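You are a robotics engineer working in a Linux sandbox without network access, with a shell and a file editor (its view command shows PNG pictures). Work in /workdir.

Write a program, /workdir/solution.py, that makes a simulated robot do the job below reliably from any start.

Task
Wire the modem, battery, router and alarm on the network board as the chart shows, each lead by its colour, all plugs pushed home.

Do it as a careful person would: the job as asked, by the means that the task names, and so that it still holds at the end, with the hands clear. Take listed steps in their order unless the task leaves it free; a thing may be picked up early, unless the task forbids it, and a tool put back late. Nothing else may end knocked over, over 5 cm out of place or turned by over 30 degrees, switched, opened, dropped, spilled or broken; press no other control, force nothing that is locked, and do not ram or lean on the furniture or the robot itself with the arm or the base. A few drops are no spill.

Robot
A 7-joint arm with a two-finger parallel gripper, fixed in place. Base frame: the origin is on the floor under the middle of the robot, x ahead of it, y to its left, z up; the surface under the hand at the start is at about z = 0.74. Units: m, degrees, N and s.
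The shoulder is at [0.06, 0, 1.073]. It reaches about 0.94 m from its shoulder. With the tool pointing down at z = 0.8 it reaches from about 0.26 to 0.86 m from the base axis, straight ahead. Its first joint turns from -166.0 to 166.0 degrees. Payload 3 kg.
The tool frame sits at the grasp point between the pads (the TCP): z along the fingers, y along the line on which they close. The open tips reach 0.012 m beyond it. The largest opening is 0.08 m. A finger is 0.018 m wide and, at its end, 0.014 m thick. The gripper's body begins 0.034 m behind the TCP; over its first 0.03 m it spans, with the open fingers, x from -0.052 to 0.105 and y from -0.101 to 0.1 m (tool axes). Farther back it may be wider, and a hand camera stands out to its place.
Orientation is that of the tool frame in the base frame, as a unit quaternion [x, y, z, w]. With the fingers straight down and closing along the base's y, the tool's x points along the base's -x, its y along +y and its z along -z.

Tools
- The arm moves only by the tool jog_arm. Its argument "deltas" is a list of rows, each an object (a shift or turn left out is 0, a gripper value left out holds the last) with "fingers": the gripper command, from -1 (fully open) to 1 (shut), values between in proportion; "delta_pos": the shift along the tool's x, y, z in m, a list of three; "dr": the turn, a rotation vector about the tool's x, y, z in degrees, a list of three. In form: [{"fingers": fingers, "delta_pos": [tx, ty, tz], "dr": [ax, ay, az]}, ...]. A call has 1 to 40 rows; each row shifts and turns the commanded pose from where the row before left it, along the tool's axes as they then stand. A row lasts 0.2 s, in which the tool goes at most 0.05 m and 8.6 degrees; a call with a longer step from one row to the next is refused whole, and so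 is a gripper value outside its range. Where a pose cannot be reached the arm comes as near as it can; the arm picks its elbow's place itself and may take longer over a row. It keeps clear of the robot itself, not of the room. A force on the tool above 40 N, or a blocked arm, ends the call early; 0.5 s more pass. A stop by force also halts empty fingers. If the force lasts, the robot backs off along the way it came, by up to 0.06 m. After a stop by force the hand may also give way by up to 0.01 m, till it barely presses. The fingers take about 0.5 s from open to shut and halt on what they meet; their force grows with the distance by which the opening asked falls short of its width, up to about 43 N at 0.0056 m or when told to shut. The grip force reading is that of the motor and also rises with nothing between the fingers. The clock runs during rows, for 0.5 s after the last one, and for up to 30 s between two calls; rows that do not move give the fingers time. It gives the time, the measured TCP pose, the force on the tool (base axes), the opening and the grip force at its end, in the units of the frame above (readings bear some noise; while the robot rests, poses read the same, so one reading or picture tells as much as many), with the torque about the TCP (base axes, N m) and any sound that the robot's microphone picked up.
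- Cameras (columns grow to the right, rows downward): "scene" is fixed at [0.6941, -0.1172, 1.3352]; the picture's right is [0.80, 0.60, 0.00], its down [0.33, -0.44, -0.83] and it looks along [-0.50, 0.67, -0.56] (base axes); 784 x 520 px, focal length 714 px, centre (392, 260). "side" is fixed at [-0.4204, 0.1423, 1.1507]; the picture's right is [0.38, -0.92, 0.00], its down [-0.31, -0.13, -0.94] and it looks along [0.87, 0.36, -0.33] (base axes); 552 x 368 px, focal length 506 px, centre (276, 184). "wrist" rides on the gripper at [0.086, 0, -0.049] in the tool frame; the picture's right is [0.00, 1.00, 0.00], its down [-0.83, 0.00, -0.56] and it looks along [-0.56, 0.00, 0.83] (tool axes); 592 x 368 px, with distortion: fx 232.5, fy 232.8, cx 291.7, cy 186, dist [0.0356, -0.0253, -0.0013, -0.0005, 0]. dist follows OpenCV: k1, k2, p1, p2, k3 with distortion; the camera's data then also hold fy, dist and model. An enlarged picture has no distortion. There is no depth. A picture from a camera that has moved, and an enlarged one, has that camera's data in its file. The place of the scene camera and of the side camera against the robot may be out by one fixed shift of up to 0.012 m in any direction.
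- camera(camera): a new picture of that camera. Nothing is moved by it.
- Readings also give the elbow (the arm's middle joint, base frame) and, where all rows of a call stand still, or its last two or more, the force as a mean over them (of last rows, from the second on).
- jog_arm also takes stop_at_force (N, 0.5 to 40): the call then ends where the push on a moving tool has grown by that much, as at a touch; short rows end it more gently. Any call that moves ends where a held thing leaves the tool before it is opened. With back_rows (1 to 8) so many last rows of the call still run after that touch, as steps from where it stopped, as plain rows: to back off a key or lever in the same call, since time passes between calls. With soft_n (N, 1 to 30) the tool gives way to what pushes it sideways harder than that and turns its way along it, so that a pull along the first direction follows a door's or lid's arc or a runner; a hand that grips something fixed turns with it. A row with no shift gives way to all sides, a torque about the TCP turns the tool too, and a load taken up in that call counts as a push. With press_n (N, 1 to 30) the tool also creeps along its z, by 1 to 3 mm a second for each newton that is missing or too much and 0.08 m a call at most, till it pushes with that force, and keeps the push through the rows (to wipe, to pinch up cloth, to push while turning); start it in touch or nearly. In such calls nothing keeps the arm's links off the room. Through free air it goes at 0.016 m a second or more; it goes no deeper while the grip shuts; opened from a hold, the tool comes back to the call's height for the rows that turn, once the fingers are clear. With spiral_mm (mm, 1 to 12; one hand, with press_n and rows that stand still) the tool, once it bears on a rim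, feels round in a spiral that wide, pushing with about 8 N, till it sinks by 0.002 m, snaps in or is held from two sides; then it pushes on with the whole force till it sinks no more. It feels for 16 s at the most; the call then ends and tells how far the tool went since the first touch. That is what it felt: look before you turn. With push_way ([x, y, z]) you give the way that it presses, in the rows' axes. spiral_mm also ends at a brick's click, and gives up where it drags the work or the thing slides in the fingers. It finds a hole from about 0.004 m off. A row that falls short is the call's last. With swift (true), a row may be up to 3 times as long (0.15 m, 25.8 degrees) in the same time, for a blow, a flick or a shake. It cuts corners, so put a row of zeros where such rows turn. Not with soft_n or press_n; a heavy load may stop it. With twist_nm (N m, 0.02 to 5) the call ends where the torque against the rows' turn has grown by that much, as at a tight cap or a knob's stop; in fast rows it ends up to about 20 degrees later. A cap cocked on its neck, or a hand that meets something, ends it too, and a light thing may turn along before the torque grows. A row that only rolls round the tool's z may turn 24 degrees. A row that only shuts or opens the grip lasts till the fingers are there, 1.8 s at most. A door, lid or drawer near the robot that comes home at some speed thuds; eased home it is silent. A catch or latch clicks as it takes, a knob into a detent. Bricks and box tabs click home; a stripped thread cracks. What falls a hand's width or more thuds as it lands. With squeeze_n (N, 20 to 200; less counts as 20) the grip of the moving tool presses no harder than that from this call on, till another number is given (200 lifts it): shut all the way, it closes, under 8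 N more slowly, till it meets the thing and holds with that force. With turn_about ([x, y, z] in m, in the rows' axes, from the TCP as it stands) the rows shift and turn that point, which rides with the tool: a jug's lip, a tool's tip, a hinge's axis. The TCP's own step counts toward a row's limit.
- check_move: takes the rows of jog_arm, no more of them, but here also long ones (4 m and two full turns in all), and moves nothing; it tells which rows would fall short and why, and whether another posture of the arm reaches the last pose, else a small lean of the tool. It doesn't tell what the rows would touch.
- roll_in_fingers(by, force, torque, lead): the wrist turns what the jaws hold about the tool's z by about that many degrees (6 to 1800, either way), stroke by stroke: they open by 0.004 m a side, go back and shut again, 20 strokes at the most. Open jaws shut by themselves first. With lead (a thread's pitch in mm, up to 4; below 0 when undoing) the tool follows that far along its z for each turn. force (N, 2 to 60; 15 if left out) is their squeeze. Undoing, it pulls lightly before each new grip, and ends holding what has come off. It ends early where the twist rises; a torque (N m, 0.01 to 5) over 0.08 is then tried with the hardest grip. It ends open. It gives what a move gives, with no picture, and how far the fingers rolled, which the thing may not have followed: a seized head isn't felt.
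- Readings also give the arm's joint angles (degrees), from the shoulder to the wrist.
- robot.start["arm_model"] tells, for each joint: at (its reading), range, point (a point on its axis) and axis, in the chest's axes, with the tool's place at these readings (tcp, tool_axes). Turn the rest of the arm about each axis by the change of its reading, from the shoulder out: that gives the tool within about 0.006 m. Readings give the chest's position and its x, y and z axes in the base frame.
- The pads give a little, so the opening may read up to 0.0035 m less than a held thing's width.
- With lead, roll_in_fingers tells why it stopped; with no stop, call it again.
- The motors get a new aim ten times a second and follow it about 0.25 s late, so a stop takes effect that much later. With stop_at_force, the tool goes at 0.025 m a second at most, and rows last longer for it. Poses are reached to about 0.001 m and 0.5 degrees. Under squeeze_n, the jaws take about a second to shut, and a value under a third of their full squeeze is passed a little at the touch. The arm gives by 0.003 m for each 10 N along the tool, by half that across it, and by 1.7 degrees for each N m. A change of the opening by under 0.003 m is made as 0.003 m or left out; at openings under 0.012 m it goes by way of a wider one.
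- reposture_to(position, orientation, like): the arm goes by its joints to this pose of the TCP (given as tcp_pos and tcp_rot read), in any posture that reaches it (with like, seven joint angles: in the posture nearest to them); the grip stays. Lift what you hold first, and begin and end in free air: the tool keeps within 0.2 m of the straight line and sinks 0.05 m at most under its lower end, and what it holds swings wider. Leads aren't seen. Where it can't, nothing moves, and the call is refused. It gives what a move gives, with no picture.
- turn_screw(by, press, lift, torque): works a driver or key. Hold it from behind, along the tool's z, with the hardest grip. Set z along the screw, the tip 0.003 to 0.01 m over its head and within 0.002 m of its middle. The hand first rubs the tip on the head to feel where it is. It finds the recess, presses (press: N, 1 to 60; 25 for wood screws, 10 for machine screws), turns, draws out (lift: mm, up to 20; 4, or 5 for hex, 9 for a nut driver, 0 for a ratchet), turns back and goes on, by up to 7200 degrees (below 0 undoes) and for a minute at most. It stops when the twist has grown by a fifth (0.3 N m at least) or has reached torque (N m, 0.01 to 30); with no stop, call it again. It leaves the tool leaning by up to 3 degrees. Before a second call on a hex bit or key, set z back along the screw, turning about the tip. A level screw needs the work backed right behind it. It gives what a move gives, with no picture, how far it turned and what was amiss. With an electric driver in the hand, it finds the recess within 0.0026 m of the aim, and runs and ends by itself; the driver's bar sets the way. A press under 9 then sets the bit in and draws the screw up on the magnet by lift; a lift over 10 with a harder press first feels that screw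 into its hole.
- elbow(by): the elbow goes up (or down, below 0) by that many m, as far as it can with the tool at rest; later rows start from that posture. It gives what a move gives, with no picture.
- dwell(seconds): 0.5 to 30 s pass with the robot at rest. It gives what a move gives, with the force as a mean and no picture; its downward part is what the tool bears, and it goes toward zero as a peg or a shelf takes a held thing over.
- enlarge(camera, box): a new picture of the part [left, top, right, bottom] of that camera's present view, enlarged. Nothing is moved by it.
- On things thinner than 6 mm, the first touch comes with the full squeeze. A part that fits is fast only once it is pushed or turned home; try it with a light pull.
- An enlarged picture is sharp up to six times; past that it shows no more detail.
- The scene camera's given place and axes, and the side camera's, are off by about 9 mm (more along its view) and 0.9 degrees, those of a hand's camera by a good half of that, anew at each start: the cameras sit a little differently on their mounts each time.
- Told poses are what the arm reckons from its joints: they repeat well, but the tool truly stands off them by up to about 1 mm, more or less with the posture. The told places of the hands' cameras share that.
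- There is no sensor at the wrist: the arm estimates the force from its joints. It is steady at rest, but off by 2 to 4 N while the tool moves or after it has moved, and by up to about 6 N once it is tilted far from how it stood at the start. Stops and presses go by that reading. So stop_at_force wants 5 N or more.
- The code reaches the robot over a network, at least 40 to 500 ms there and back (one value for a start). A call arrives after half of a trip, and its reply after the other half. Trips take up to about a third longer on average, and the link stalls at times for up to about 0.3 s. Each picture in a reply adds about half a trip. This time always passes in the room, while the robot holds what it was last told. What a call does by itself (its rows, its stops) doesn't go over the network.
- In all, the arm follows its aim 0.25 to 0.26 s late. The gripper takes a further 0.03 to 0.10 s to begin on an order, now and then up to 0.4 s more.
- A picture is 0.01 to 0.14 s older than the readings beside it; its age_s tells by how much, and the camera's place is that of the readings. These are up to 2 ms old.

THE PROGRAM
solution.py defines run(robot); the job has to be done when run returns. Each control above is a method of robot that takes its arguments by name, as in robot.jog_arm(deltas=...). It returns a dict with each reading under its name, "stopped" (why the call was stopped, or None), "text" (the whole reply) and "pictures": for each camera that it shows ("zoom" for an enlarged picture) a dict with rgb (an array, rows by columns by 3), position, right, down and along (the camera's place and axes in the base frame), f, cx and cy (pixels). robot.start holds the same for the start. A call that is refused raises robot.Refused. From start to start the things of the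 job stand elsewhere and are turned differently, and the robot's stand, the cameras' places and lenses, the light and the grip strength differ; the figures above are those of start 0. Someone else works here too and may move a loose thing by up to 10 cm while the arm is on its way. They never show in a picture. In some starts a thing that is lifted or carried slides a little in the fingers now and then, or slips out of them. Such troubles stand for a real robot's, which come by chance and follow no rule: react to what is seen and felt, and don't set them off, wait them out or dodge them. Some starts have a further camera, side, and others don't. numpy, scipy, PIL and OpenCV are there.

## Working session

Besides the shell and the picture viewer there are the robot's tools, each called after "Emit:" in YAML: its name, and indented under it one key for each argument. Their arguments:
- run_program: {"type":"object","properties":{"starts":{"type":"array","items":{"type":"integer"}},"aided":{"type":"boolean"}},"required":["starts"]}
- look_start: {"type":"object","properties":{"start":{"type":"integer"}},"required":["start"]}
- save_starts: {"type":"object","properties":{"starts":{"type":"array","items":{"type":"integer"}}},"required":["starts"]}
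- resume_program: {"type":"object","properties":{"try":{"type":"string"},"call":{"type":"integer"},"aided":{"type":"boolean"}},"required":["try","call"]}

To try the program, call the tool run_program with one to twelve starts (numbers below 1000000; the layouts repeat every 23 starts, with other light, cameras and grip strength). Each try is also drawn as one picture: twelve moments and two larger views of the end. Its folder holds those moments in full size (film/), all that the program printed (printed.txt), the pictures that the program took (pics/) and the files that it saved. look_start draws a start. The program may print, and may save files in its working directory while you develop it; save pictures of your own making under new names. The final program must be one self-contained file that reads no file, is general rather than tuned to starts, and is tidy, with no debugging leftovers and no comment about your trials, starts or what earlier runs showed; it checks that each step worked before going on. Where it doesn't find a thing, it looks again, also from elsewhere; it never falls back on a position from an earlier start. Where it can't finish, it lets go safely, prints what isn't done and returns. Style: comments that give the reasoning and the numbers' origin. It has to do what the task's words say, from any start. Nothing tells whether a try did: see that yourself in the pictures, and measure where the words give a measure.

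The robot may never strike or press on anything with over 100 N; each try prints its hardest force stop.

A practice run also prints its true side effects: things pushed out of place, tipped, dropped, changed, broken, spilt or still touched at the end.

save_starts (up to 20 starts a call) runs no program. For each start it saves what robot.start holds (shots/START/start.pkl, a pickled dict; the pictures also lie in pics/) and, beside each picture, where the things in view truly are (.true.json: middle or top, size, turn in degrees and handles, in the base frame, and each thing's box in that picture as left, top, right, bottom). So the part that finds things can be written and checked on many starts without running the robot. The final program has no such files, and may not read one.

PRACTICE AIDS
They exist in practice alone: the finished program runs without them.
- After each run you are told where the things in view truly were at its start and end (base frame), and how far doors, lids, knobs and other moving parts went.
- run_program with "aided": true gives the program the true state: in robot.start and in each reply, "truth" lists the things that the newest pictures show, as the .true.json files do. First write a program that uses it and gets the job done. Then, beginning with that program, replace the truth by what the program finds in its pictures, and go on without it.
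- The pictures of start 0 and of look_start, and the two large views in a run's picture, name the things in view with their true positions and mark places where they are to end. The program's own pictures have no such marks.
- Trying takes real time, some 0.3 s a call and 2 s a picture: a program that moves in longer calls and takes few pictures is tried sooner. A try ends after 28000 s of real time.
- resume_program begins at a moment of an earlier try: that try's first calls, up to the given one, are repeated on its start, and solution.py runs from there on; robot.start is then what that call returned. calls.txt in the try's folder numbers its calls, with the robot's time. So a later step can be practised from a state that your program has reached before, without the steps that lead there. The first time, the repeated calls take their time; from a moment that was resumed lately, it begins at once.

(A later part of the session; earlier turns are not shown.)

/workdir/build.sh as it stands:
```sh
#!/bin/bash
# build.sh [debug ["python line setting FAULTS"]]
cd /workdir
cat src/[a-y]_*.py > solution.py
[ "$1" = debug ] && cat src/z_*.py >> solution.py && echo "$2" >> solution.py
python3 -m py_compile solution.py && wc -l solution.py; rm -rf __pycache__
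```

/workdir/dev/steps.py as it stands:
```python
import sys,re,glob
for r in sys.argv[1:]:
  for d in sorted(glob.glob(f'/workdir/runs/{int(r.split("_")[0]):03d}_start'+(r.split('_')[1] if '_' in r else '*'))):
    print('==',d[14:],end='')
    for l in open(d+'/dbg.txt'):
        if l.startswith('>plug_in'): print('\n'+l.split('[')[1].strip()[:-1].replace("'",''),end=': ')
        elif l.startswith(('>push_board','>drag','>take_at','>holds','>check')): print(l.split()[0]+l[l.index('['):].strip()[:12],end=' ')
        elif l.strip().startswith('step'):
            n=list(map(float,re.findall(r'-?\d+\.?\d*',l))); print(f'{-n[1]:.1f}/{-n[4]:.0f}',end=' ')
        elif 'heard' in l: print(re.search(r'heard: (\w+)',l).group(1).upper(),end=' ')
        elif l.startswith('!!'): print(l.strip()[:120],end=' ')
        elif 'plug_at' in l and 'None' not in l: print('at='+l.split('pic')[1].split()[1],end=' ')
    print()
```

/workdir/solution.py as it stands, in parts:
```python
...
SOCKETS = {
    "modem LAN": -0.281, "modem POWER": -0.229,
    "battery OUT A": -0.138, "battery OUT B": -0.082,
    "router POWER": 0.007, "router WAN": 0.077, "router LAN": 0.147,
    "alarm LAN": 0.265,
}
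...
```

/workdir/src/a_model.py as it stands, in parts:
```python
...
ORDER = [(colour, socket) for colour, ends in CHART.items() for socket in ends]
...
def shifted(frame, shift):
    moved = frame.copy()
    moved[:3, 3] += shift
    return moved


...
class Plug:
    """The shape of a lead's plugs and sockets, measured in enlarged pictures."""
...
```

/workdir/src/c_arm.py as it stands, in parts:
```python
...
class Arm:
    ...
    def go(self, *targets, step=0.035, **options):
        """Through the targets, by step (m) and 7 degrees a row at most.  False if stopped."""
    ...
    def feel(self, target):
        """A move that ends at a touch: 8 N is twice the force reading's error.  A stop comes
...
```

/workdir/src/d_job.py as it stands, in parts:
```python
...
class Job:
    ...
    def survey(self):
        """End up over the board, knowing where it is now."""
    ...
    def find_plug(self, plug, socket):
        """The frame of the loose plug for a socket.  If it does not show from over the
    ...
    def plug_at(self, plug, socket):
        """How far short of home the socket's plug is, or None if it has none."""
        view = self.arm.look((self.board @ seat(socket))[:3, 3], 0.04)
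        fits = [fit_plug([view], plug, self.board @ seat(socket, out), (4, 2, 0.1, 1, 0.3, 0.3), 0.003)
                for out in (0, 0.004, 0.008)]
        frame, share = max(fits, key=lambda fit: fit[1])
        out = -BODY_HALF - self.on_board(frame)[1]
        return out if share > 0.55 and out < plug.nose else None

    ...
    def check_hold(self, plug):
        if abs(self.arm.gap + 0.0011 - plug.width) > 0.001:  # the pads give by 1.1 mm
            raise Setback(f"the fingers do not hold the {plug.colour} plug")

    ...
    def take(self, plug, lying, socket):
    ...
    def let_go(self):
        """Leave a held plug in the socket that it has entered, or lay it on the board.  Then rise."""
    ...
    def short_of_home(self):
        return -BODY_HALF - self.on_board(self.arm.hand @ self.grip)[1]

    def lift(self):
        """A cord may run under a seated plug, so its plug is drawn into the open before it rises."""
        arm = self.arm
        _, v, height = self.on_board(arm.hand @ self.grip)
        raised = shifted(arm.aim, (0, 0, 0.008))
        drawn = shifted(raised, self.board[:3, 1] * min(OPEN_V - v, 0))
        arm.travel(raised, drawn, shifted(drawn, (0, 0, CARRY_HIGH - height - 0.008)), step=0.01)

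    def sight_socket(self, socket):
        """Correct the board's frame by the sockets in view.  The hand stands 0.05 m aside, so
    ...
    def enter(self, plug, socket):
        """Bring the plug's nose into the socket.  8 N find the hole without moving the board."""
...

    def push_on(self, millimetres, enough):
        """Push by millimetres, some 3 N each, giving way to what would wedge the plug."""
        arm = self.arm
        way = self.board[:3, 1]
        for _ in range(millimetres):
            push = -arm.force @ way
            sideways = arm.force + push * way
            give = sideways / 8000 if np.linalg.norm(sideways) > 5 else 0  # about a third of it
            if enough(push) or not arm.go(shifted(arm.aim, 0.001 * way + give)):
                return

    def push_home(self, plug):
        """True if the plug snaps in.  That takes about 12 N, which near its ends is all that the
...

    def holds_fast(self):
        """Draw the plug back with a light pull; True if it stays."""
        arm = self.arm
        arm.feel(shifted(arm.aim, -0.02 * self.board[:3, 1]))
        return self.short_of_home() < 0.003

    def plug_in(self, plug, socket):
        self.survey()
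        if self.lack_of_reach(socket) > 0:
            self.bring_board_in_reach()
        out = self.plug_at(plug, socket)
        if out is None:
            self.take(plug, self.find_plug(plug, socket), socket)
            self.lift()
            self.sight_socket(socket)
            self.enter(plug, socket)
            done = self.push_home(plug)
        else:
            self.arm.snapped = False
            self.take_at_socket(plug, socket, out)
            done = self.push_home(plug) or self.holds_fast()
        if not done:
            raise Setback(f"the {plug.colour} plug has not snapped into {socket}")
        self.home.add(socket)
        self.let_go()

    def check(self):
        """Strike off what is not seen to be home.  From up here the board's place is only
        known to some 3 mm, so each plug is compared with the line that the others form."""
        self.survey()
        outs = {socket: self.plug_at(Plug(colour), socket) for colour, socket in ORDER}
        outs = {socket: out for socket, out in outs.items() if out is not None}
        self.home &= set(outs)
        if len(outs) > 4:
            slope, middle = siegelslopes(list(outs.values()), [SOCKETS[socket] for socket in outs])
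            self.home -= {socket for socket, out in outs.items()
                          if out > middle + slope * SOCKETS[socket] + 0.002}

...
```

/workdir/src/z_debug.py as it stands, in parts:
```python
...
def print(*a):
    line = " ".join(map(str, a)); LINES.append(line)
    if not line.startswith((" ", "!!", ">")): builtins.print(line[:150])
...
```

Emit:
run_program:
  starts: [30,47]
  aided: true

```text
start 30: the program ran to its end; ended at 1090 s after 593 calls; force stops 0; side effects: none; picture: runs/020_start30/film.png
truly, at the start (base frame, m): red lead middle [0.425, 0.547, 0.754]; red network plug middle [0.162, 0.544, 0.758], turned 91.0 degrees; red network plug middle [0.689, 0.55, 0.758], turned -89.0 degrees; black lead middle [0.346, 0.498, 0.754]; black power plug middle [0.209, 0.497, 0.758], turned 91.0 degrees; black power plug middle [0.483, 0.5, 0.758], turned -89.0 degrees; blue lead middle [0.486, 0.452, 0.755]; blue network plug middle [0.298, 0.45, 0.758], turned 91.0 degrees; blue network plug middle [0.675, 0.454, 0.758], turned -89.0 degrees; white lead middle [0.407, 0.403, 0.754]; white power plug middle [0.26, 0.401, 0.758], turned 91.0 degrees; white power plug middle [0.554, 0.404, 0.758], turned -89.0 degrees
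truly, at the end (base frame, m): red lead middle [0.288, 0.477, 0.76]; red network plug middle [0.117, 0.594, 0.773], turned -3.0 degrees; red network plug middle [0.473, 0.571, 0.773], turned -5.0 degrees; black lead middle [0.215, 0.512, 0.765]; black power plug middle [0.168, 0.589, 0.773], turned -4.0 degrees; black power plug middle [0.259, 0.583, 0.773], turned -3.0 degrees; blue lead middle [0.581, 0.467, 0.761]; blue network plug middle [0.544, 0.567, 0.773], turned -4.0 degrees; blue network plug middle [0.661, 0.559, 0.773], turned -4.0 degrees; white lead middle [0.361, 0.497, 0.762]; white power plug middle [0.315, 0.58, 0.773], turned -4.0 degrees; white power plug middle [0.404, 0.574, 0.773], turned -3.0 degrees; network board middle [0.395, 0.543, 0.766], turned -4.0 degrees
Setback: laid near box.
Setback: the fingers do not get round the black plug.
Setback: the fingers do not get round the black plug.
Setback: laid.
Setback: the fingers do not hold the red plug.
Setback: the fingers do not get round the red plug.
Setback: laid near box.
Setback: the fingers do not get round the red plug.
Setback: the fingers do not get round the red plug.
Setback: laid.
All eight plugs are home.

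start 47: the program ran to its end; ended at 862 s after 549 calls; force stops 2, the hardest at 40 N; side effects: none; picture: runs/020_start47/film.png
truly, at the start (base frame, m): red lead middle [0.335, 0.604, 0.754]; red network plug middle [0.071, 0.608, 0.758], turned 89.0 degrees; red network plug middle [0.598, 0.601, 0.758], turned -91.0 degrees; black lead middle [0.254, 0.558, 0.754]; black power plug middle [0.117, 0.559, 0.758], turned 89.0 degrees; black power plug middle [0.391, 0.556, 0.758], turned -91.0 degrees; blue lead middle [0.393, 0.508, 0.755]; blue network plug middle [0.205, 0.51, 0.758], turned 89.0 degrees; blue network plug middle [0.582, 0.505, 0.758], turned -91.0 degrees; white lead middle [0.313, 0.461, 0.754]; white power plug middle [0.166, 0.463, 0.758], turned 89.0 degrees; white power plug middle [0.459, 0.459, 0.758], turned -91.0 degrees; network board middle [0.335, 0.599, 0.766], turned -1.0 degrees
truly, at the end (base frame, m): red lead middle [0.228, 0.534, 0.76]; red network plug middle [0.053, 0.644, 0.773], turned -1.0 degrees; red network plug middle [0.411, 0.635, 0.773], turned -2.0 degrees; black lead middle [0.155, 0.566, 0.765]; black power plug middle [0.105, 0.641, 0.773], turned -2.0 degrees; black power plug middle [0.196, 0.639, 0.773], turned -1.0 degrees; blue lead middle [0.525, 0.534, 0.762]; blue network plug middle [0.481, 0.633, 0.773], turned -3.0 degrees; blue network plug middle [0.599, 0.631, 0.773], turned -2.0 degrees; white lead middle [0.302, 0.557, 0.763]; white power plug middle [0.252, 0.637, 0.773], turned -2.0 degrees; white power plug middle [0.341, 0.635, 0.773], turned -1.0 degrees; network board middle [0.333, 0.604, 0.766], turned -1.0 degrees
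Setback: laid near box.
Setback: the fingers do not get round the black plug.
Setback: the fingers do not get round the black plug.
Setback: laid.
Setback: the fingers do not hold the red plug.
Setback: the fingers do not get round the red plug.
Setback: the red plug has not snapped into modem LAN.
Setback: laid near box.
Setback: the fingers do not get round the red plug.
Setback: laid.
All eight plugs are home.
```

```bash
cd /workdir && grep -B9 "passed its limit at 40" runs/020_start47/dbg.txt | grep -v "^      push.*passed" | cut -c1-220 | head -30; python3 dev/steps.py 20_47 | grep -A1 "not snapped" | cut -c1-300; grep -B12 -m1 "do not hold the red" runs/020_start47/dbg.txt | cut -c1-200
```

```text
   fit pic[85] held=False [-15.8 605.8 748.2 119.3   0.6   9.8] d=[ -1.5   2.    2.3 -10.7   0.6   9.8] q=1.00 ERR [ 1.2 -0.   0.1] dh 1.3 tilt 79 guessERR [ 3.3 -1.5 -1.5]
   fit pic[85, 86] held=False [-16.  605.2 748.7 118.3   0.7  10.8] d=[-0.4  0.4  0.4 -0.9  0.2  1. ] q=0.99 ERR [0.7 0.4 0.5] dh 0.3 tilt 79 guessERR [1.2 0.  0.2]
>take call#297 t=472.3 ['red', 'modem LAN']
   jog#300 {'stop_at_force': 8} tcp_pos: [-0.0156, 0.6025, 0.765] | force: [-1.1, -1.7, 0.0] | finger_gap: 0.0238 | stopped in row 5: the force on the tool changed by as much as was asked
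>drag_clear call#300 t=478.6 []
      push [-349.5  -41.    17.1] [-0.6 -0.1 -0.1] [0.0, -0.06, -0.15] None
   jog#305 {'stop_at_force': 8} tcp_pos: [-0.016, 0.6079, 0.7655] | force: [-0.7, 0.8, 0.1] | finger_gap: 0.004 | stopped in row 6: the force on the tool changed by as much as was asked
      push [-349.9  -41.1   13.6] [-0.7  0.8  0.1] [-0.19, 0.01, -0.12] stopped in row 6: the force on the tool changed by as much a
      push [-350.   -41.2   13.2] [-0.4 -1.   3. ] [-0.12, 0.01, -0.13] None
   jog#307 {'stop_at_force': 15} tcp_pos: [-0.0283, 0.6088, 0.7656] | force: [-0.9, -0.3, -0.1] | finger_gap: 0.004 | stops so far: 1, the hardest at 40 N | stopped in row 6: the force on the tool passed its limit at 40 
--
>let_go call#307 t=491.6 []
>plug_in call#308 t=493.3 ['red', 'modem LAN']
   board pic87 [334.4 645.5 751.9  -0.7] score 0.94 ([0.334, 0.6, 0.766], -1.0)
   plug_at red modem LAN pic 88 None [0.19, 0.19, 0.01]
   spot pic[89, 90] [(0.98, [127.0, -60.0, 10.0]), (0.92, [-357.0, -43.0, 120.0])]
   spot pic[91] [(0.95, [1.0, 2.0, 130.0])]
   fit pic[91] held=False [-33.7 612.  746.9 128.2   0.4   7.1] d=[-2.   1.6  1.  -1.8  0.4  7.1] q=1.00 ERR [ 0.8 -1.1 -1.1] dh 1.2 tilt 82 guessERR [ 3.  -2.6 -1.7]
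   fit pic[91, 92] held=False [-34.1 611.  748.3 126.9   0.5   8.2] d=[-0.7  1.   1.2 -1.2  0.3  1.1] q=0.96 ERR [ 0.2 -0.1  0.1] dh -0.1 tilt 82 guessERR [ 0.9 -1.1 -1.1]
>take call#318 t=507.5 ['red', 'modem LAN']
   jog#321 {'stop_at_force': 8} tcp_pos: [-0.0329, 0.6089, 0.7584] | force: [-1.7, -0.4, 1.6] | finger_gap: 0.024 | stops so far: 2, the hardest at 40 N | stopped in row 6: the force on the tool passed its limit at 40 N 
red, modem LAN: 2.5/5 2.4/8 2.4/12 2.1/14 1.3/14 -0.8/12 -1.7/14 -2.5/14 -3.4/12 -4.2/10 -4.3/13 -5.6/14 -5.6/1 !! Setback ('the red plug has not snapped into modem LAN',) call#346 pic 95 
red, modem LAN: at=3.0 >take_at_socket['red', 'mod 3.0/5 3.0/7 2.9/8 SNAP 2.1/9 1.4/10 1.0/14 1.0/2 
>plug_in call#265 t=425.4 ['red', 'modem LAN']
   board pic74 [334.4 644.9 751.9  -0.7] score 0.94 ([0.334, 0.6, 0.766], -1.0)
   plug_at red modem LAN pic 75 None [0.19, 0.19, 0.01]
   spot pic[76, 77] [(1.0, [263.0, -41.0, 0.0]), (0.99, [-265.0, -52.0, 180.0])]
   spot pic[78] [(0.99, [0.0, 2.0, 180.0])]
   fit pic[78] held=False [ 70.5 596.7 758.  179.3   1.9  -0.2] d=[-1.6  0.3  0.  -0.7  1.9 -0.2] q=1.00 ERR [ 1.  -0.7 -0. ] dh 0.3 tilt 90 guessERR [ 2.7 -1.  -0. ]
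   fit pic[78, 79] held=False [ 70.5 596.1 758.5 178.7  -0.8   0.6] d=[-0.1  0.6  0.5 -0.6 -2.7  0.7] q=1.00 ERR [ 1.  -0.1  0.5] dh -0.3 tilt 90 guessERR [ 1.1 -0.7 -0. ]
>take call#275 t=438.8 ['red', 'modem LAN']
   sockets pic[80] n=1 [334.3 645.4 751.9  -0.6] d=[-0.1  1.1  0.   0. ] miss 0.00 ['modem LAN']
!! FAULT modem LAN ('sighted', <function drop at 0x7f5325bb4040>)
   jog#283 {} tcp_pos: [0.0015, 0.5945, 0.8189] | force: [-1.0, -0.9, -0.6] | mean force: [-1.05, -0.79, -0.64] | finger_gap: 0.0182 | heard: thud
>enter call#284 t=454.6 ['red', 'modem LAN']
!! Setback ('the fingers do not hold the red plug',) call#285 pic 80
```

```bash
cd /workdir && cat > /tmp/t.py <<'EOF'
def _pull(self, tag):
    a = self.arm; a.go(a.hand); h0 = a.hand; f0 = a.force
    ok = a.feel(shifted(a.aim, -0.02 * self.board[:3, 1]))
    print(tag, "arrived", ok, "moved %.1f" % ((h0 - a.hand)[:3, 3] @ self.board[:3, 1] * 1e3), "force %.1f -> %.1f" % (f0 @ self.board[:3, 1], a.force @ self.board[:3, 1]), "short %.1f" % (self.short_of_home() * 1e3))
def _work(self):
    self.survey()
    for colour, socket in (ORDER[0], ORDER[2], ORDER[4], ORDER[5]):
        plug = Plug(colour); self.survey()
        self.take(plug, self.find_plug(plug, socket), socket); self.lift(); self.sight_socket(socket); self.enter(plug, socket)
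        if not self.arm.snapped:
            self.push_on(5, lambda push: push > 5 or self.arm.snapped)
            _pull(self, f"{socket} snapped={self.arm.snapped}")
            if not self.arm.snapped: self.enter(plug, socket)
        r = self.push_home(plug); _pull(self, f"{socket} home={r}")
        self.arm.go(self.arm.hand); self.home.add(socket); self.let_go()
        self.survey(); print("at", self.plug_at(plug, socket))
Job.work = _work
EOF
./build.sh debug "$(cat /tmp/t.py)"
```

```text
1244 solution.py
```

Emit:
run_program:
  starts: [24]
  aided: true

```text
start 24: the program ran to its end; ended at 322 s after 247 calls; force stops 0; side effects: none; picture: runs/021_start24/film.png
truly, at the start (base frame, m): red lead middle [0.335, 0.604, 0.754]; red network plug middle [0.071, 0.608, 0.758], turned 89.0 degrees; red network plug middle [0.598, 0.601, 0.758], turned -91.0 degrees; black lead middle [0.254, 0.558, 0.754]; black power plug middle [0.117, 0.559, 0.758], turned 89.0 degrees; black power plug middle [0.391, 0.556, 0.758], turned -91.0 degrees; blue lead middle [0.393, 0.508, 0.755]; blue network plug middle [0.205, 0.51, 0.758], turned 89.0 degrees; blue network plug middle [0.582, 0.505, 0.758], turned -91.0 degrees; white lead middle [0.313, 0.461, 0.754]; white power plug middle [0.166, 0.463, 0.758], turned 89.0 degrees; white power plug middle [0.459, 0.459, 0.758], turned -91.0 degrees
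truly, at the end (base frame, m): red lead middle [0.212, 0.548, 0.759]; red network plug middle [0.054, 0.636, 0.773], turned -1.0 degrees; red network plug middle [0.412, 0.631, 0.773], turned -1.0 degrees; black lead middle [0.179, 0.538, 0.762]; black power plug middle [0.106, 0.635, 0.773], turned 0.0 degrees; black power plug middle [0.305, 0.517, 0.759], turned -84.0 degrees; blue lead middle [0.393, 0.509, 0.755]; blue network plug middle [0.206, 0.523, 0.758], turned 84.0 degrees; blue network plug middle [0.581, 0.505, 0.758], turned -91.0 degrees; white lead middle [0.314, 0.509, 0.762]; white power plug middle [0.253, 0.631, 0.773], turned 0.0 degrees; white power plug middle [0.437, 0.445, 0.758], turned -105.0 degrees; network board middle [0.334, 0.6, 0.766], turned -1.0 degrees
modem POWER snapped=False arrived True moved 19.6 force 0.2 -> 0.1 short 22.8
modem POWER home=True arrived False moved 0.2 force 1.1 -> 0.7 short -1.7
at -0.0005219300483191181
battery OUT B snapped=False arrived True moved 19.9 force 0.0 -> -0.4 short 22.8
battery OUT B home=True arrived False moved 1.6 force -1.1 -> -5.1 short 0.5
at 0.0012259056629332476
modem LAN snapped=False arrived True moved 19.3 force -4.3 -> 0.4 short 23.7
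modem LAN home=True arrived False moved 1.3 force -3.9 -> -2.6 short 1.3
at 0.001619173104755135
router WAN snapped=False arrived True moved 20.1 force 0.4 -> -3.1 short 24.2
router WAN home=True arrived False moved 1.2 force -3.7 -> -3.2 short 0.4
at 0.0009220243952901119
Not done: the black plug in battery OUT A, the white plug in router POWER, the blue plug in alarm LAN, the blue plug in router LAN.
```

```bash
cd /workdir && python3 - <<'EOF'
p='src/d_job.py'; s=open(p).read()
a=s.index("    def holds_fast(self"); b=s.index("    def plug_in(self")
s=s[:a]+'''    def holds_fast(self):
        """Try the plug with a light pull.  A loose one follows; at a latched one the arm
        gives by under 2 mm before the pull ends."""
        arm = self.arm
        before = self.short_of_home()
        arm.feel(shifted(arm.aim, -0.009 * self.board[:3, 1]))
        return self.short_of_home() - before < 0.004

'''+s[b:]
open(p,'w').write(s)
EOF
./build.sh debug; python3 - <<'EOF'
import glob,re
for d in sorted(glob.glob('/workdir/runs/0[01][0579]_start*')):
    try: L=open(d+'/dbg.txt').read().split('\n')
    except: continue
    out=[]
    for i,l in enumerate(L):
        if l.startswith('>plug_in') and any(k in l for k in ("modem POWER","OUT B","modem LAN","alarm")):
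            for m in L[i:i+5]:
                if 'spot pic' in m:
                    sp=eval(m[m.index('[(',8):]) if '[(' in m else []
                    out.append(sorted([tuple(int(x) for x in s[1][:2]) for s in sp[:2]])); break
    if len(out)==4: print(d[14:],out)
EOF
```

```text
1230 solution.py
009_start1 [[(-219, -88), (56, -88)], [(-168, -185), (128, -186)], [(-268, -39), (261, -41)], [(-131, -139), (250, -138)]]
009_start6 [[(-218, -87), (57, -88)], [(-167, -184), (129, -185)], [(-267, -39), (264, -40)], [(-130, -144), (251, -134)]]
010_start11 [[(-220, -88), (55, -89)], [(-169, -183), (128, -183)], [(-267, -39), (263, -40)], [(-129, -139), (252, -136)]]
010_start3 [[(-219, -87), (56, -88)], [(-168, -184), (129, -184)], [(-268, -40), (264, -38)], [(-129, -146), (251, -134)]]
015_start24 [[(-217, -88), (57, -88)], [(-167, -185), (129, -185)], [(-266, -38), (264, -41)], [(-127, -121), (251, -136)]]
015_start28 [[(-211, -92), (64, -91)], [(-154, -187), (142, -181)], [(-251, -49), (274, -32)], [(-117, -150), (263, -127)]]
015_start33 [[(-218, -88), (56, -88)], [(-168, -183), (128, -184)], [(-265, -40), (264, -42)], [(-131, -141), (250, -136)]]
015_start46 [[(-218, -88), (56, -89)], [(-168, -184), (128, -184)], [(-265, -40), (264, -41)], [(-130, -125), (251, -136)]]
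015_start48 [[(-215, -88), (59, -89)], [(-166, -185), (131, -186)], [(-264, -39), (266, -40)], [(-129, -139), (251, -136)]]
017_start23 [[(-218, -88), (57, -88)], [(-166, -183), (129, -183)], [(-265, -39), (264, -38)], [(-127, -121), (251, -134)]]
017_start29 [[(-217, -87), (57, -88)], [(-167, -183), (129, -184)], [(-265, -40), (264, -41)], [(-129, -138), (252, -136)]]
017_start32 [[(-210, -91), (64, -90)], [(-158, -182), (139, -180)], [(-253, -42), (270, -35)], [(-119, -143), (262, -129)]]
017_start49 [[(-217, -88), (56, -89)], [(-168, -183), (129, -183)], [(-265, -39), (265, -39)], [(-129, -137), (252, -135)]]
017_start52 [[(-218, -88), (56, -88)], [(-167, -184), (129, -185)], [(-265, -39), (265, -41)], [(-130, -140), (251, -136)]]
017_start69 [[(-217, -88), (57, -88)], [(-169, -183), (128, -184)], [(-266, -37), (263, -40)], [(-131, -139), (249, -136)]]
```

```bash
cd /workdir && python3 - <<'EOF'
import glob,re,collections,numpy as np
home=collections.defaultdict(list); empty=[]
for d in sorted(glob.glob('/workdir/runs/0[012][05789]_start*')):
    try: L=open(d+'/dbg.txt').read().split('\n')
    except: continue
    if int(d[14:17])<9: continue
    chk=False
    for l in L:
        if l.startswith('>check'): chk=True
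        if l.startswith('>plug_in'): chk=False
        if 'plug_at' in l:
            q=max(eval(l[l.index('['):])); name=l.split('pic')[0].strip()[8:]
            if 'None' in l: empty.append(q)
            elif chk: home[name].append(q)
for k,v in home.items(): print(k,len(v),sorted(v)[:5])
print(len(empty),sorted(empty)[-8:])
EOF
```

```text
black modem POWER 36 [0.89, 0.91, 0.93, 0.98, 0.98]
black battery OUT A 31 [0.63, 0.65, 0.66, 0.78, 0.79]
white battery OUT B 36 [1.0, 1.0, 1.0, 1.0, 1.0]
white router POWER 36 [1.0, 1.0, 1.0, 1.0, 1.0]
red modem LAN 36 [1.0, 1.0, 1.0, 1.0, 1.0]
red router WAN 33 [1.0, 1.0, 1.0, 1.0, 1.0]
blue alarm LAN 34 [0.95, 0.98, 0.99, 0.99, 0.99]
blue router LAN 30 [0.93, 0.99, 1.0, 1.0, 1.0]
350 [0.28, 0.28, 0.28, 0.28, 0.29, 0.3, 0.31, 0.31]
```

Emit:
run_program:
  starts: [25,27,31,51,77,1001]
  aided: true

```text
start 25: the program ran to its end; ended at 499 s after 340 calls; force stops 0; side effects: none; picture: runs/022_start25/film.png
truly, at the start (base frame, m): red lead middle [0.346, 0.58, 0.754]; red network plug middle [0.083, 0.564, 0.758], turned 93.0 degrees; red network plug middle [0.609, 0.595, 0.758], turned -87.0 degrees; black lead middle [0.269, 0.527, 0.754]; black power plug middle [0.132, 0.519, 0.758], turned 93.0 degrees; black power plug middle [0.405, 0.535, 0.758], turned -87.0 degrees; blue lead middle [0.411, 0.488, 0.755]; blue network plug middle [0.223, 0.476, 0.758], turned 93.0 degrees; blue network plug middle [0.599, 0.498, 0.758], turned -87.0 degrees; white lead middle [0.334, 0.435, 0.754]; white power plug middle [0.188, 0.426, 0.758], turned 93.0 degrees; white power plug middle [0.481, 0.443, 0.758], turned -87.0 degrees
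truly, at the end (base frame, m): red lead middle [0.237, 0.503, 0.759]; red network plug middle [0.056, 0.602, 0.773], turned 2.0 degrees; red network plug middle [0.414, 0.615, 0.773], turned 2.0 degrees; black lead middle [0.162, 0.53, 0.766]; black power plug middle [0.108, 0.602, 0.773], turned 1.0 degrees; black power plug middle [0.199, 0.605, 0.773], turned 2.0 degrees; blue lead middle [0.54, 0.519, 0.762]; blue network plug middle [0.484, 0.617, 0.773], turned 2.0 degrees; blue network plug middle [0.602, 0.621, 0.773], turned 2.0 degrees; white lead middle [0.31, 0.53, 0.762]; white power plug middle [0.255, 0.607, 0.773], turned 2.0 degrees; white power plug middle [0.344, 0.61, 0.773], turned 3.0 degrees; network board middle [0.338, 0.578, 0.766], turned 2.0 degrees
All eight plugs are home.

start 27: the program ran to its end; ended at 515 s after 350 calls; force stops 0; side effects: none; picture: runs/022_start27/film.png
truly, at the start (base frame, m): red lead middle [0.377, 0.594, 0.754]; red network plug middle [0.113, 0.598, 0.758], turned 89.0 degrees; red network plug middle [0.64, 0.591, 0.758], turned -91.0 degrees; black lead middle [0.296, 0.547, 0.754]; black power plug middle [0.159, 0.549, 0.758], turned 89.0 degrees; black power plug middle [0.433, 0.545, 0.758], turned -91.0 degrees; blue lead middle [0.435, 0.498, 0.755]; blue network plug middle [0.247, 0.5, 0.758], turned 89.0 degrees; blue network plug middle [0.624, 0.495, 0.758], turned -91.0 degrees; white lead middle [0.355, 0.451, 0.754]; white power plug middle [0.208, 0.453, 0.758], turned 89.0 degrees; white power plug middle [0.501, 0.449, 0.758], turned -91.0 degrees
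truly, at the end (base frame, m): red lead middle [0.251, 0.526, 0.759]; red network plug middle [0.08, 0.64, 0.773], turned -2.0 degrees; red network plug middle [0.438, 0.622, 0.773], turned -3.0 degrees; black lead middle [0.18, 0.559, 0.765]; black power plug middle [0.132, 0.635, 0.773], turned -3.0 degrees; black power plug middle [0.223, 0.631, 0.773], turned -2.0 degrees; blue lead middle [0.555, 0.517, 0.762]; blue network plug middle [0.508, 0.619, 0.773], turned -3.0 degrees; blue network plug middle [0.626, 0.613, 0.773], turned -3.0 degrees; white lead middle [0.326, 0.547, 0.763]; white power plug middle [0.278, 0.628, 0.773], turned -4.0 degrees; white power plug middle [0.368, 0.624, 0.773], turned -2.0 degrees; network board middle [0.359, 0.593, 0.766], turned -3.0 degrees
All eight plugs are home.

start 31: the program ran to its end; ended at 469 s after 338 calls; force stops 0; side effects: none; picture: runs/022_start31/film.png
truly, at the start (base frame, m): red lead middle [0.343, 0.588, 0.754]; red network plug middle [0.08, 0.573, 0.758], turned 93.0 degrees; red network plug middle [0.606, 0.602, 0.758], turned -87.0 degrees; black lead middle [0.266, 0.535, 0.754]; black power plug middle [0.129, 0.528, 0.758], turned 93.0 degrees; black power plug middle [0.402, 0.543, 0.758], turned -87.0 degrees; blue lead middle [0.408, 0.495, 0.755]; blue network plug middle [0.22, 0.485, 0.758], turned 93.0 degrees; blue network plug middle [0.596, 0.505, 0.758], turned -87.0 degrees; white lead middle [0.331, 0.443, 0.754]; white power plug middle [0.184, 0.435, 0.758], turned 93.0 degrees; white power plug middle [0.477, 0.451, 0.758], turned -87.0 degrees
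truly, at the end (base frame, m): red lead middle [0.235, 0.508, 0.759]; red network plug middle [0.053, 0.605, 0.773], turned 2.0 degrees; red network plug middle [0.411, 0.618, 0.773], turned 2.0 degrees; black lead middle [0.16, 0.534, 0.765]; black power plug middle [0.105, 0.605, 0.773], turned 2.0 degrees; black power plug middle [0.196, 0.609, 0.773], turned 3.0 degrees; blue lead middle [0.536, 0.523, 0.762]; blue network plug middle [0.481, 0.621, 0.773], turned 2.0 degrees; blue network plug middle [0.599, 0.625, 0.773], turned 2.0 degrees; white lead middle [0.306, 0.533, 0.763]; white power plug middle [0.252, 0.611, 0.773], turned 2.0 degrees; white power plug middle [0.341, 0.613, 0.773], turned 3.0 degrees; network board middle [0.335, 0.582, 0.766], turned 2.0 degrees
All eight plugs are home.

start 51: the program ran to its end; ended at 486 s after 371 calls; force stops 0; side effects: none; picture: runs/022_start51/film.png
truly, at the start (base frame, m): red lead middle [0.348, 0.642, 0.754]; red network plug middle [0.085, 0.639, 0.758], turned 91.0 degrees; red network plug middle [0.612, 0.645, 0.758], turned -89.0 degrees; black lead middle [0.269, 0.593, 0.754]; black power plug middle [0.132, 0.591, 0.758], turned 91.0 degrees; black power plug middle [0.406, 0.594, 0.758], turned -89.0 degrees; blue lead middle [0.409, 0.547, 0.755]; blue network plug middle [0.221, 0.544, 0.758], turned 91.0 degrees; blue network plug middle [0.598, 0.548, 0.758], turned -89.0 degrees; white lead middle [0.33, 0.498, 0.754]; white power plug middle [0.183, 0.496, 0.758], turned 91.0 degrees; white power plug middle [0.477, 0.499, 0.758], turned -89.0 degrees
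truly, at the end (base frame, m): red lead middle [0.206, 0.571, 0.759]; red network plug middle [0.036, 0.688, 0.773], turned -4.0 degrees; red network plug middle [0.393, 0.663, 0.773], turned -4.0 degrees; black lead middle [0.134, 0.605, 0.766]; black power plug middle [0.088, 0.682, 0.773], turned -4.0 degrees; black power plug middle [0.179, 0.676, 0.773], turned -3.0 degrees; blue lead middle [0.506, 0.556, 0.762]; blue network plug middle [0.463, 0.659, 0.773], turned -4.0 degrees; blue network plug middle [0.581, 0.651, 0.773], turned -4.0 degrees; white lead middle [0.28, 0.59, 0.763]; white power plug middle [0.234, 0.672, 0.773], turned -4.0 degrees; white power plug middle [0.323, 0.666, 0.773], turned -4.0 degrees; network board middle [0.314, 0.635, 0.766], turned -4.0 degrees
All eight plugs are home.

start 77: the program ran to its end; ended at 519 s after 370 calls; force stops 0; side effects: none; picture: runs/022_start77/film.png
truly, at the start (base frame, m): red lead middle [0.343, 0.588, 0.754]; red network plug middle [0.08, 0.573, 0.758], turned 93.0 degrees; red network plug middle [0.606, 0.602, 0.758], turned -87.0 degrees; black lead middle [0.266, 0.535, 0.754]; black power plug middle [0.129, 0.528, 0.758], turned 93.0 degrees; black power plug middle [0.402, 0.543, 0.758], turned -87.0 degrees; blue lead middle [0.408, 0.495, 0.755]; blue network plug middle [0.22, 0.485, 0.758], turned 93.0 degrees; blue network plug middle [0.596, 0.506, 0.758], turned -87.0 degrees; white lead middle [0.331, 0.443, 0.754]; white power plug middle [0.184, 0.435, 0.758], turned 93.0 degrees; white power plug middle [0.477, 0.451, 0.758], turned -87.0 degrees; network board middle [0.343, 0.583, 0.766], turned 3.0 degrees
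truly, at the end (base frame, m): red lead middle [0.236, 0.509, 0.759]; red network plug middle [0.055, 0.606, 0.773], turned 3.0 degrees; red network plug middle [0.412, 0.623, 0.773], turned 2.0 degrees; black lead middle [0.162, 0.536, 0.766]; black power plug middle [0.107, 0.607, 0.773], turned 2.0 degrees; black power plug middle [0.198, 0.612, 0.773], turned 3.0 degrees; blue lead middle [0.539, 0.532, 0.762]; blue network plug middle [0.482, 0.629, 0.773], turned 3.0 degrees; blue network plug middle [0.6, 0.635, 0.773], turned 3.0 degrees; white lead middle [0.309, 0.539, 0.763]; white power plug middle [0.253, 0.614, 0.773], turned 3.0 degrees; white power plug middle [0.343, 0.619, 0.773], turned 4.0 degrees; network board middle [0.337, 0.587, 0.766], turned 3.0 degrees
Setback: the blue plug has not snapped into alarm LAN.
All eight plugs are home.

start 1001: the program ran to its end; ended at 448 s after 346 calls; force stops 0; side effects: none; picture: runs/022_start1001/film.png
truly, at the start (base frame, m): red lead middle [0.352, 0.614, 0.754]; red network plug middle [0.088, 0.618, 0.758], turned 89.0 degrees; red network plug middle [0.615, 0.61, 0.758], turned -91.0 degrees; black lead middle [0.271, 0.567, 0.754]; black power plug middle [0.134, 0.569, 0.758], turned 89.0 degrees; black power plug middle [0.408, 0.565, 0.758], turned -91.0 degrees; blue lead middle [0.41, 0.517, 0.755]; blue network plug middle [0.222, 0.52, 0.758], turned 89.0 degrees; blue network plug middle [0.599, 0.514, 0.758], turned -91.0 degrees; white lead middle [0.33, 0.47, 0.754]; white power plug middle [0.183, 0.473, 0.758], turned 89.0 degrees; white power plug middle [0.476, 0.468, 0.758], turned -91.0 degrees
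truly, at the end (base frame, m): red lead middle [0.227, 0.546, 0.759]; red network plug middle [0.056, 0.663, 0.773], turned -3.0 degrees; red network plug middle [0.413, 0.639, 0.773], turned -4.0 degrees; black lead middle [0.155, 0.581, 0.766]; black power plug middle [0.108, 0.657, 0.773], turned -4.0 degrees; black power plug middle [0.199, 0.651, 0.773], turned -3.0 degrees; blue lead middle [0.528, 0.531, 0.762]; blue network plug middle [0.483, 0.634, 0.773], turned -4.0 degrees; blue network plug middle [0.601, 0.627, 0.773], turned -4.0 degrees; white lead middle [0.301, 0.566, 0.763]; white power plug middle [0.254, 0.648, 0.773], turned -4.0 degrees; white power plug middle [0.343, 0.642, 0.773], turned -3.0 degrees; network board middle [0.334, 0.611, 0.766], turned -4.0 degrees
All eight plugs are home.
```

```bash
cd /workdir && python3 dev/steps.py 22_77 | cut -c1-300; grep -A28 "plug_in.*alarm" runs/022_start77/dbg.txt | cut -c1-200 | sed -n '7,28p'; grep -E "^>push_board|board pic" runs/022_start77/dbg.txt | cut -c1-120 | tail -7
```

```text
== 022_start77>push_board[np.float64( 
black, modem POWER: 2.0/4 2.0/8 2.0/11 -0.0/9 -0.5/9 SNAP -1.9/9 -1.9/8 -2.0/12 -2.3/15 -2.3/2 
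black, battery OUT A: 3.2/5 3.2/8 3.2/10 3.0/13 0.4/9 SNAP -0.3/9 -1.1/9 -1.1/14 -1.1/2 
white, battery OUT B: 3.9/3 3.8/7 3.8/10 3.6/11 3.5/13 SNAP 0.6/8 0.3/8 -0.4/10 -0.4/12 -0.3/0 
white, router POWER: 4.3/4 4.3/7 4.2/10 2.5/8 SNAP 1.6/8 0.7/8 0.4/9 0.4/13 0.4/1 
red, modem LAN: 3.3/4 3.3/8 3.2/11 3.2/14 SNAP 0.2/9 -0.5/9 -0.8/10 -0.9/14 -0.9/2 
red, router WAN: SNAP 3.0/1 3.0/4 3.0/8 3.0/-2 
blue, alarm LAN: 1.4/6 1.4/9 1.4/12 0.3/13 0.3/16 -1.7/14 -2.7/12 -2.9/14 -2.9/14 -4.9/12 -6.7/11 -6.7/5 !! Setback ('the blue plug has not snapped into alarm LAN',) call#296 pic 77 
blue, alarm LAN: at=7.0 >take_at_socket['blue', 'al 7.0/2 6.9/5 6.9/8 7.0/11 6.7/13 5.8/12 5.2/12 SNAP 3.5/10 3.2/13 3.2/-1 
blue, router LAN: 5.6/5 5.6/8 5.5/11 5.5/13 5.5/13 2.8/9 SNAP 1.6/9 0.9/11 0.8/13 0.8/16 0.8/2 >check[] at=0.3 at=0.4 at=0.6 at=0.8 at=-0.0 at=2.4 at=1.0 at=0.6 
   fit pic[73] held=False [589.5 503.6 758.6   2.2  -3.5  -0. ] d=[-1.3 -1.1  0.7  2.2 -3.5 -0. ] q=1.00 ERR [1.  0.5 0.6] dh 0.2 tilt 90 guessERR [ 2.4  1.5 -0.1]
   fit pic[73, 74] held=False [589.4 503.2 758.8   2.6   0.9   0.7] d=[-0.1 -0.3  0.2  0.4  4.4  0.6] q=1.00 ERR [0.9 0.3 0.7] dh 0.6 tilt 90 guessERR [1.  0.6 0.6]
>take call#268 t=387.1 ['blue', 'alarm LAN']
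   sockets pic[75] n=1 [334.7 625.1 751.8   2.3] d=[ 1.9 -3.3  0.   0. ] miss 0.00 ['alarm LAN']
>enter call#276 t=400.8 ['blue', 'alarm LAN']
   fit pic[76] held=True [601.4 573.5 779.8  92.2  -0.5  -0.8] d=[-0.1  0.3  0.  -0.3  0.1 -1. ] q=0.88 ERR [ 0.  -0.3  0.8] dh 0.2 tilt 90 guessERR [ 0.1 -0.6  0.8]
   fit pic[77] held=True [600.6 593.7 773.8  92.8   0.1  -1.7] d=[-0.1  0.4  0.   0.3  0.4 -1.3] q=0.95 ERR [ 0.2 -0.6  0.8] dh 0.8 tilt 90 guessERR [ 0.3 -0.9  0.8]
   jog#284 {'press_n': 8, 'spiral_mm': 4} tcp_pos: [0.6004, 0.616, 0.7834] | force: [2.8, -2.6, 1.4] | mean force: [2.42, -7.61, 1.92] | finger_gap: 0.0143 | went: [0.0, 0.0061, 0.0003] | stopped in r
>push_home call#284 t=416.5 ['blue']
      step [265.2  -1.4   0.6] [ 0.7 -5.8  2.6]
      step [265.2  -1.4   0.6] [ 0.3 -8.9  3.1]
      step [265.3  -1.4   0.6] [ -2.1 -12.4   4. ]
      step [265.3  -0.3   0.6] [ -2.6 -12.7   3.4]
      step [265.3  -0.3   0.6] [ -2.4 -15.7   4.2]
      step [265.6   1.7   0.6] [ -2.4 -13.6   3.5]
      step [265.7   2.7   0.4] [ -1.5 -12.2   3.2]
      step [265.7   2.9   0.4] [ -3.  -14.5   4.4]
      step [265.7   2.9   0.3] [ -0.2 -13.8   2. ]
      step [265.7   4.9   0.5] [  0.3 -11.9   1.9]
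      step [266.1   6.7   0.6] [  0.8 -11.    0.6]
      step [266.1   6.7   0.5] [ 1.4 -5.3  0.8]
!! Setback ('the blue plug has not snapped into alarm LAN',) call#296 pic 77
   board pic42 [334.  627.  751.8   2.1] score 0.90 ([0.335, 0.582, 0.766], 2.0)
   board pic51 [332.8 627.8 751.8   2.1] score 0.90 ([0.335, 0.582, 0.766], 2.0)
   board pic60 [333.  628.1 751.8   2. ] score 0.89 ([0.335, 0.582, 0.766], 2.0)
   board pic69 [333.1 628.2 751.8   2.1] score 0.88 ([0.335, 0.582, 0.766], 2.0)
   board pic78 [334.1 634.2 751.8   3.1] score 0.87 ([0.337, 0.587, 0.766], 3.0)
   board pic80 [334.3 634.3 751.8   3.1] score 0.87 ([0.337, 0.587, 0.766], 3.0)
   board pic89 [334.3 634.  751.8   2.9] score 0.87 ([0.337, 0.587, 0.766], 3.0)
```

```bash
cd /workdir && grep -A22 "plug_in.*router WAN" runs/022_start77/dbg.txt | cut -c1-330 | sed -n '8,20p'; cat > dev/ends.py <<'EOF'
import pickle, numpy as np, sys, glob, re
for r in sys.argv[1:]:
  for d in sorted(glob.glob(f'/workdir/runs/{int(r.split("_")[0]):03d}_start'+(r.split('_')[1] if '_' in r else '*'))):
    L=open(d+'/dbg.txt').read().split('\n')
    i=max(k for k,l in enumerate(L) if l.startswith('>check'))
    o=[l.split('pic')[1].split()[1] for l in L[i:] if 'plug_at' in l][:8]
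    if 'None' in o: continue
    o=np.array(list(map(float,o))); u=np.array([-.229,-.138,-.082,.007,-.281,.077,.265,.147])
    from scipy.stats import siegelslopes
    s,m=siegelslopes(o,u); S=''.join('S' if 'heard: snap' in l else '.' for l in L if 'press_n' in l)
    print(d[14:],np.round(o-m-s*u,1),S)
EOF
python3 dev/ends.py 10 15 17 22
```

```text
>take call#235 t=334.8 ['red', 'router WAN']
   sockets pic[66] n=1 [332.6 628.3 751.8   2.3] d=[-1.3  1.4  0.   0. ] miss 0.00 ['router WAN']
>enter call#243 t=348.4 ['red', 'router WAN']
   fit pic[67] held=True [411.4 568.1 779.7  92.3   0.4  -2.1] d=[-0.3  0.3  0.5  0.1  0.1 -2.1] q=0.89 ERR [-0.5 -0.3 -0.2] dh 0.3 tilt 92 guessERR [-0.1 -0.6 -0.8]
   fit pic[68] held=True [411.6 587.7 773.7  92.5   0.    0.1] d=[-0.   0.3  0.3  0.2  0.2  0. ] q=0.91 ERR [-0.8 -0.5  0.7] dh 0.5 tilt 90 guessERR [-0.7 -0.7  0.5]
   jog#251 {'press_n': 8, 'spiral_mm': 4} tcp_pos: [0.4115, 0.6153, 0.7812] | force: [0.9, 1.8, -0.5] | mean force: [2.48, -8.11, 0.11] | finger_gap: 0.014 | went: [-0.0001, 0.0072, 0.0] | heard: snap | stopped in row 5: it sank and bears again, or is held from two sides
>push_home call#251 t=367.5 ['red']
      step [78.3 -3.  -0.2] [-0.  -1.   1.1]
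      step [78.4 -3.  -0.1] [-1.4 -4.4  1.9]
      step [78.4 -3.  -0.1] [-1.2 -7.6  2.7]
      step [78.3 -3.  -0.2] [ 1.6  1.6 -0.1]
>let_go call#255 t=371.1 []
>plug_in call#257 t=373.9 ['blue', 'alarm LAN']
010_start11 [ 0.   0.  -0.   0.2 -0.2 -0.   0.  -0.3] .......S
010_start2 [-0.2  0.   0.   0.  -0.2 -0.   0.1 -0.1] ........
010_start3 [ 0.   0.   0.1  0.2 -0.  -0.2 -0.3 -0.3] ........
010_start4 [ 0.   0.1 -0.   0.  -0.3  0.  -0.  -0.2] ........
010_start7 [ 0.1 -0.1  0.   0.3 -0.   0.1 -0.1 -0.3] ........
010_start9 [ 0.2 -1.6  0.2  0.3 -0.1  0.  -0.  -0.1] ........
015_start24 [-0.   0.1  0.2 -0.   0.   0.6 -0.1 -0.2] .....S..
015_start28 [ 0.2  0.   0.2  0.2 -0.4 -0.   0.  -0.3] ..S.....
015_start33 [ 0.  -0.2  0.   0.2 -0.3  0.  -0.  -0.1] ........
015_start46 [-0.1  0.2  0.   0.1 -0.3 -0.   0.1 -0.2] ........
015_start48 [ 0.   0.3 -0.   0.2 -0.4 -0.   0.  -0. ] ........
017_start23 [-0.2  0.7  0.   0.1 -0.5 -0.2 -0.   0. ] .S......
017_start29 [ 1.1  0.  -0.   0.  -0.4 -0.1  0.2 -0. ] S.......
017_start32 [-0.2  0.2  0.1  0.2 -0.6 -0.   0.  -0.1] ...S....
017_start49 [ 0.   0.1 -0.   0.3 -0.3 -0.   0.  -0. ] ...S....
017_start52 [-0.   0.1  0.1 -0.1 -0.2  0.   0.  -0.2] ........
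017_start69 [-0.   0.1 -0.   0.3 -0.2  0.  -0.   0. ] ........
022_start1001 [ 0.  -0.   0.1  0.2 -0.3  0.  -0.1 -0.3] ........
022_start25 [ 0.2 -0.1  0.1  0.2 -0.3 -0.1  0.1 -0.2] S.......
022_start27 [-0.3  0.   0.   0.  -0.6 -0.   0.  -0.3] ........
022_start31 [-0.1  0.2  0.1  1.  -0.3 -0.1  0.1 -0.1] ...S..S.
022_start51 [ 0.1 -1.7  0.3  0.1 -0.5 -0.1  0.1 -0.2] ........
022_start77 [ 0.1 -0.   0.   0.  -0.1  1.5 -0.3 -0.5] .....S..
```

```bash
cd /workdir && python3 - <<'EOF'
p='src/d_job.py'; s=open(p).read()
a=s.index("    def push_on(self"); b=s.index("    def holds_fast(self")
s=s[:a]+'''    def push_on(self, enough):
        """Push by millimetres, some 3 N each, giving way to what would wedge the plug."""
        arm = self.arm
        way = self.board[:3, 1]
        for _ in range(25):  # the longest nose, the arm's give and the board's slide
            push = -arm.force @ way
            sideways = arm.force + push * way
            give = sideways / 8000 if np.linalg.norm(sideways) > 5 else 0  # about a third of it
            if enough(push) or not arm.go(shifted(arm.aim, 0.001 * way + give)):
                return

    def push_home(self, plug):
        """True if the plug snaps in.  That takes about 12 N, which near its ends is all that the
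        loose board bears; if it slides 5 mm, the plug is wedged and wants a new grip."""
        arm = self.arm
        self.push_on(lambda push: arm.snapped or push > 22 or self.short_of_home() < -0.005)
        if arm.snapped:
            # The bottom lies up to 2 mm beyond the snap, and the plug rubs with 9 N on the way.
            bottom = self.short_of_home() - 0.0025
            self.push_on(lambda push: push > 14 or self.short_of_home() < bottom)
        arm.go(arm.hand)
        self.check_hold(plug)
        return arm.snapped

'''+s[b:]
s=s.replace('''        """How far short of home the socket's plug is, or None if it has none."""''','''        """How far short of home the socket's plug is, or None if it has none.  From afar a
        plug has over 0.6 of its outline on edges, an empty socket 0.3 at most."""''')
s=s.replace("return out if share > 0.55 and out < plug.nose else None","return out if share > 0.45 and out < plug.nose else None")
s=s.replace('''        known to some 3 mm, so each plug is compared with the line that the others form."""''','''        known to some 3 mm, so each plug is compared with the line that the others form.
        Seated plugs keep within 0.5 mm of it; one that has not snapped stands 3 mm out."""''')
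s=s.replace("slope * SOCKETS[socket] + 0.002}","slope * SOCKETS[socket] + 0.0012}")
open(p,'w').write(s)
EOF
./build.sh debug; awk 'length>110' solution.py | head -3 | cut -c1-60; awk 'length>108{print FILENAME": "FNR": "length}' src/[a-d]_*.py
```

```text
1233 solution.py
            x = x - np.linalg.solve(weighted @ slopes + np.d
                LOG.append(dict(kind="pic", n=STATE.get("pic
                print("   jog#%d" % STATE["n"], {a: b for a,
src/b_vision.py: 206: 110
src/b_vision.py: 298: 112
src/c_arm.py: 109: 109
```

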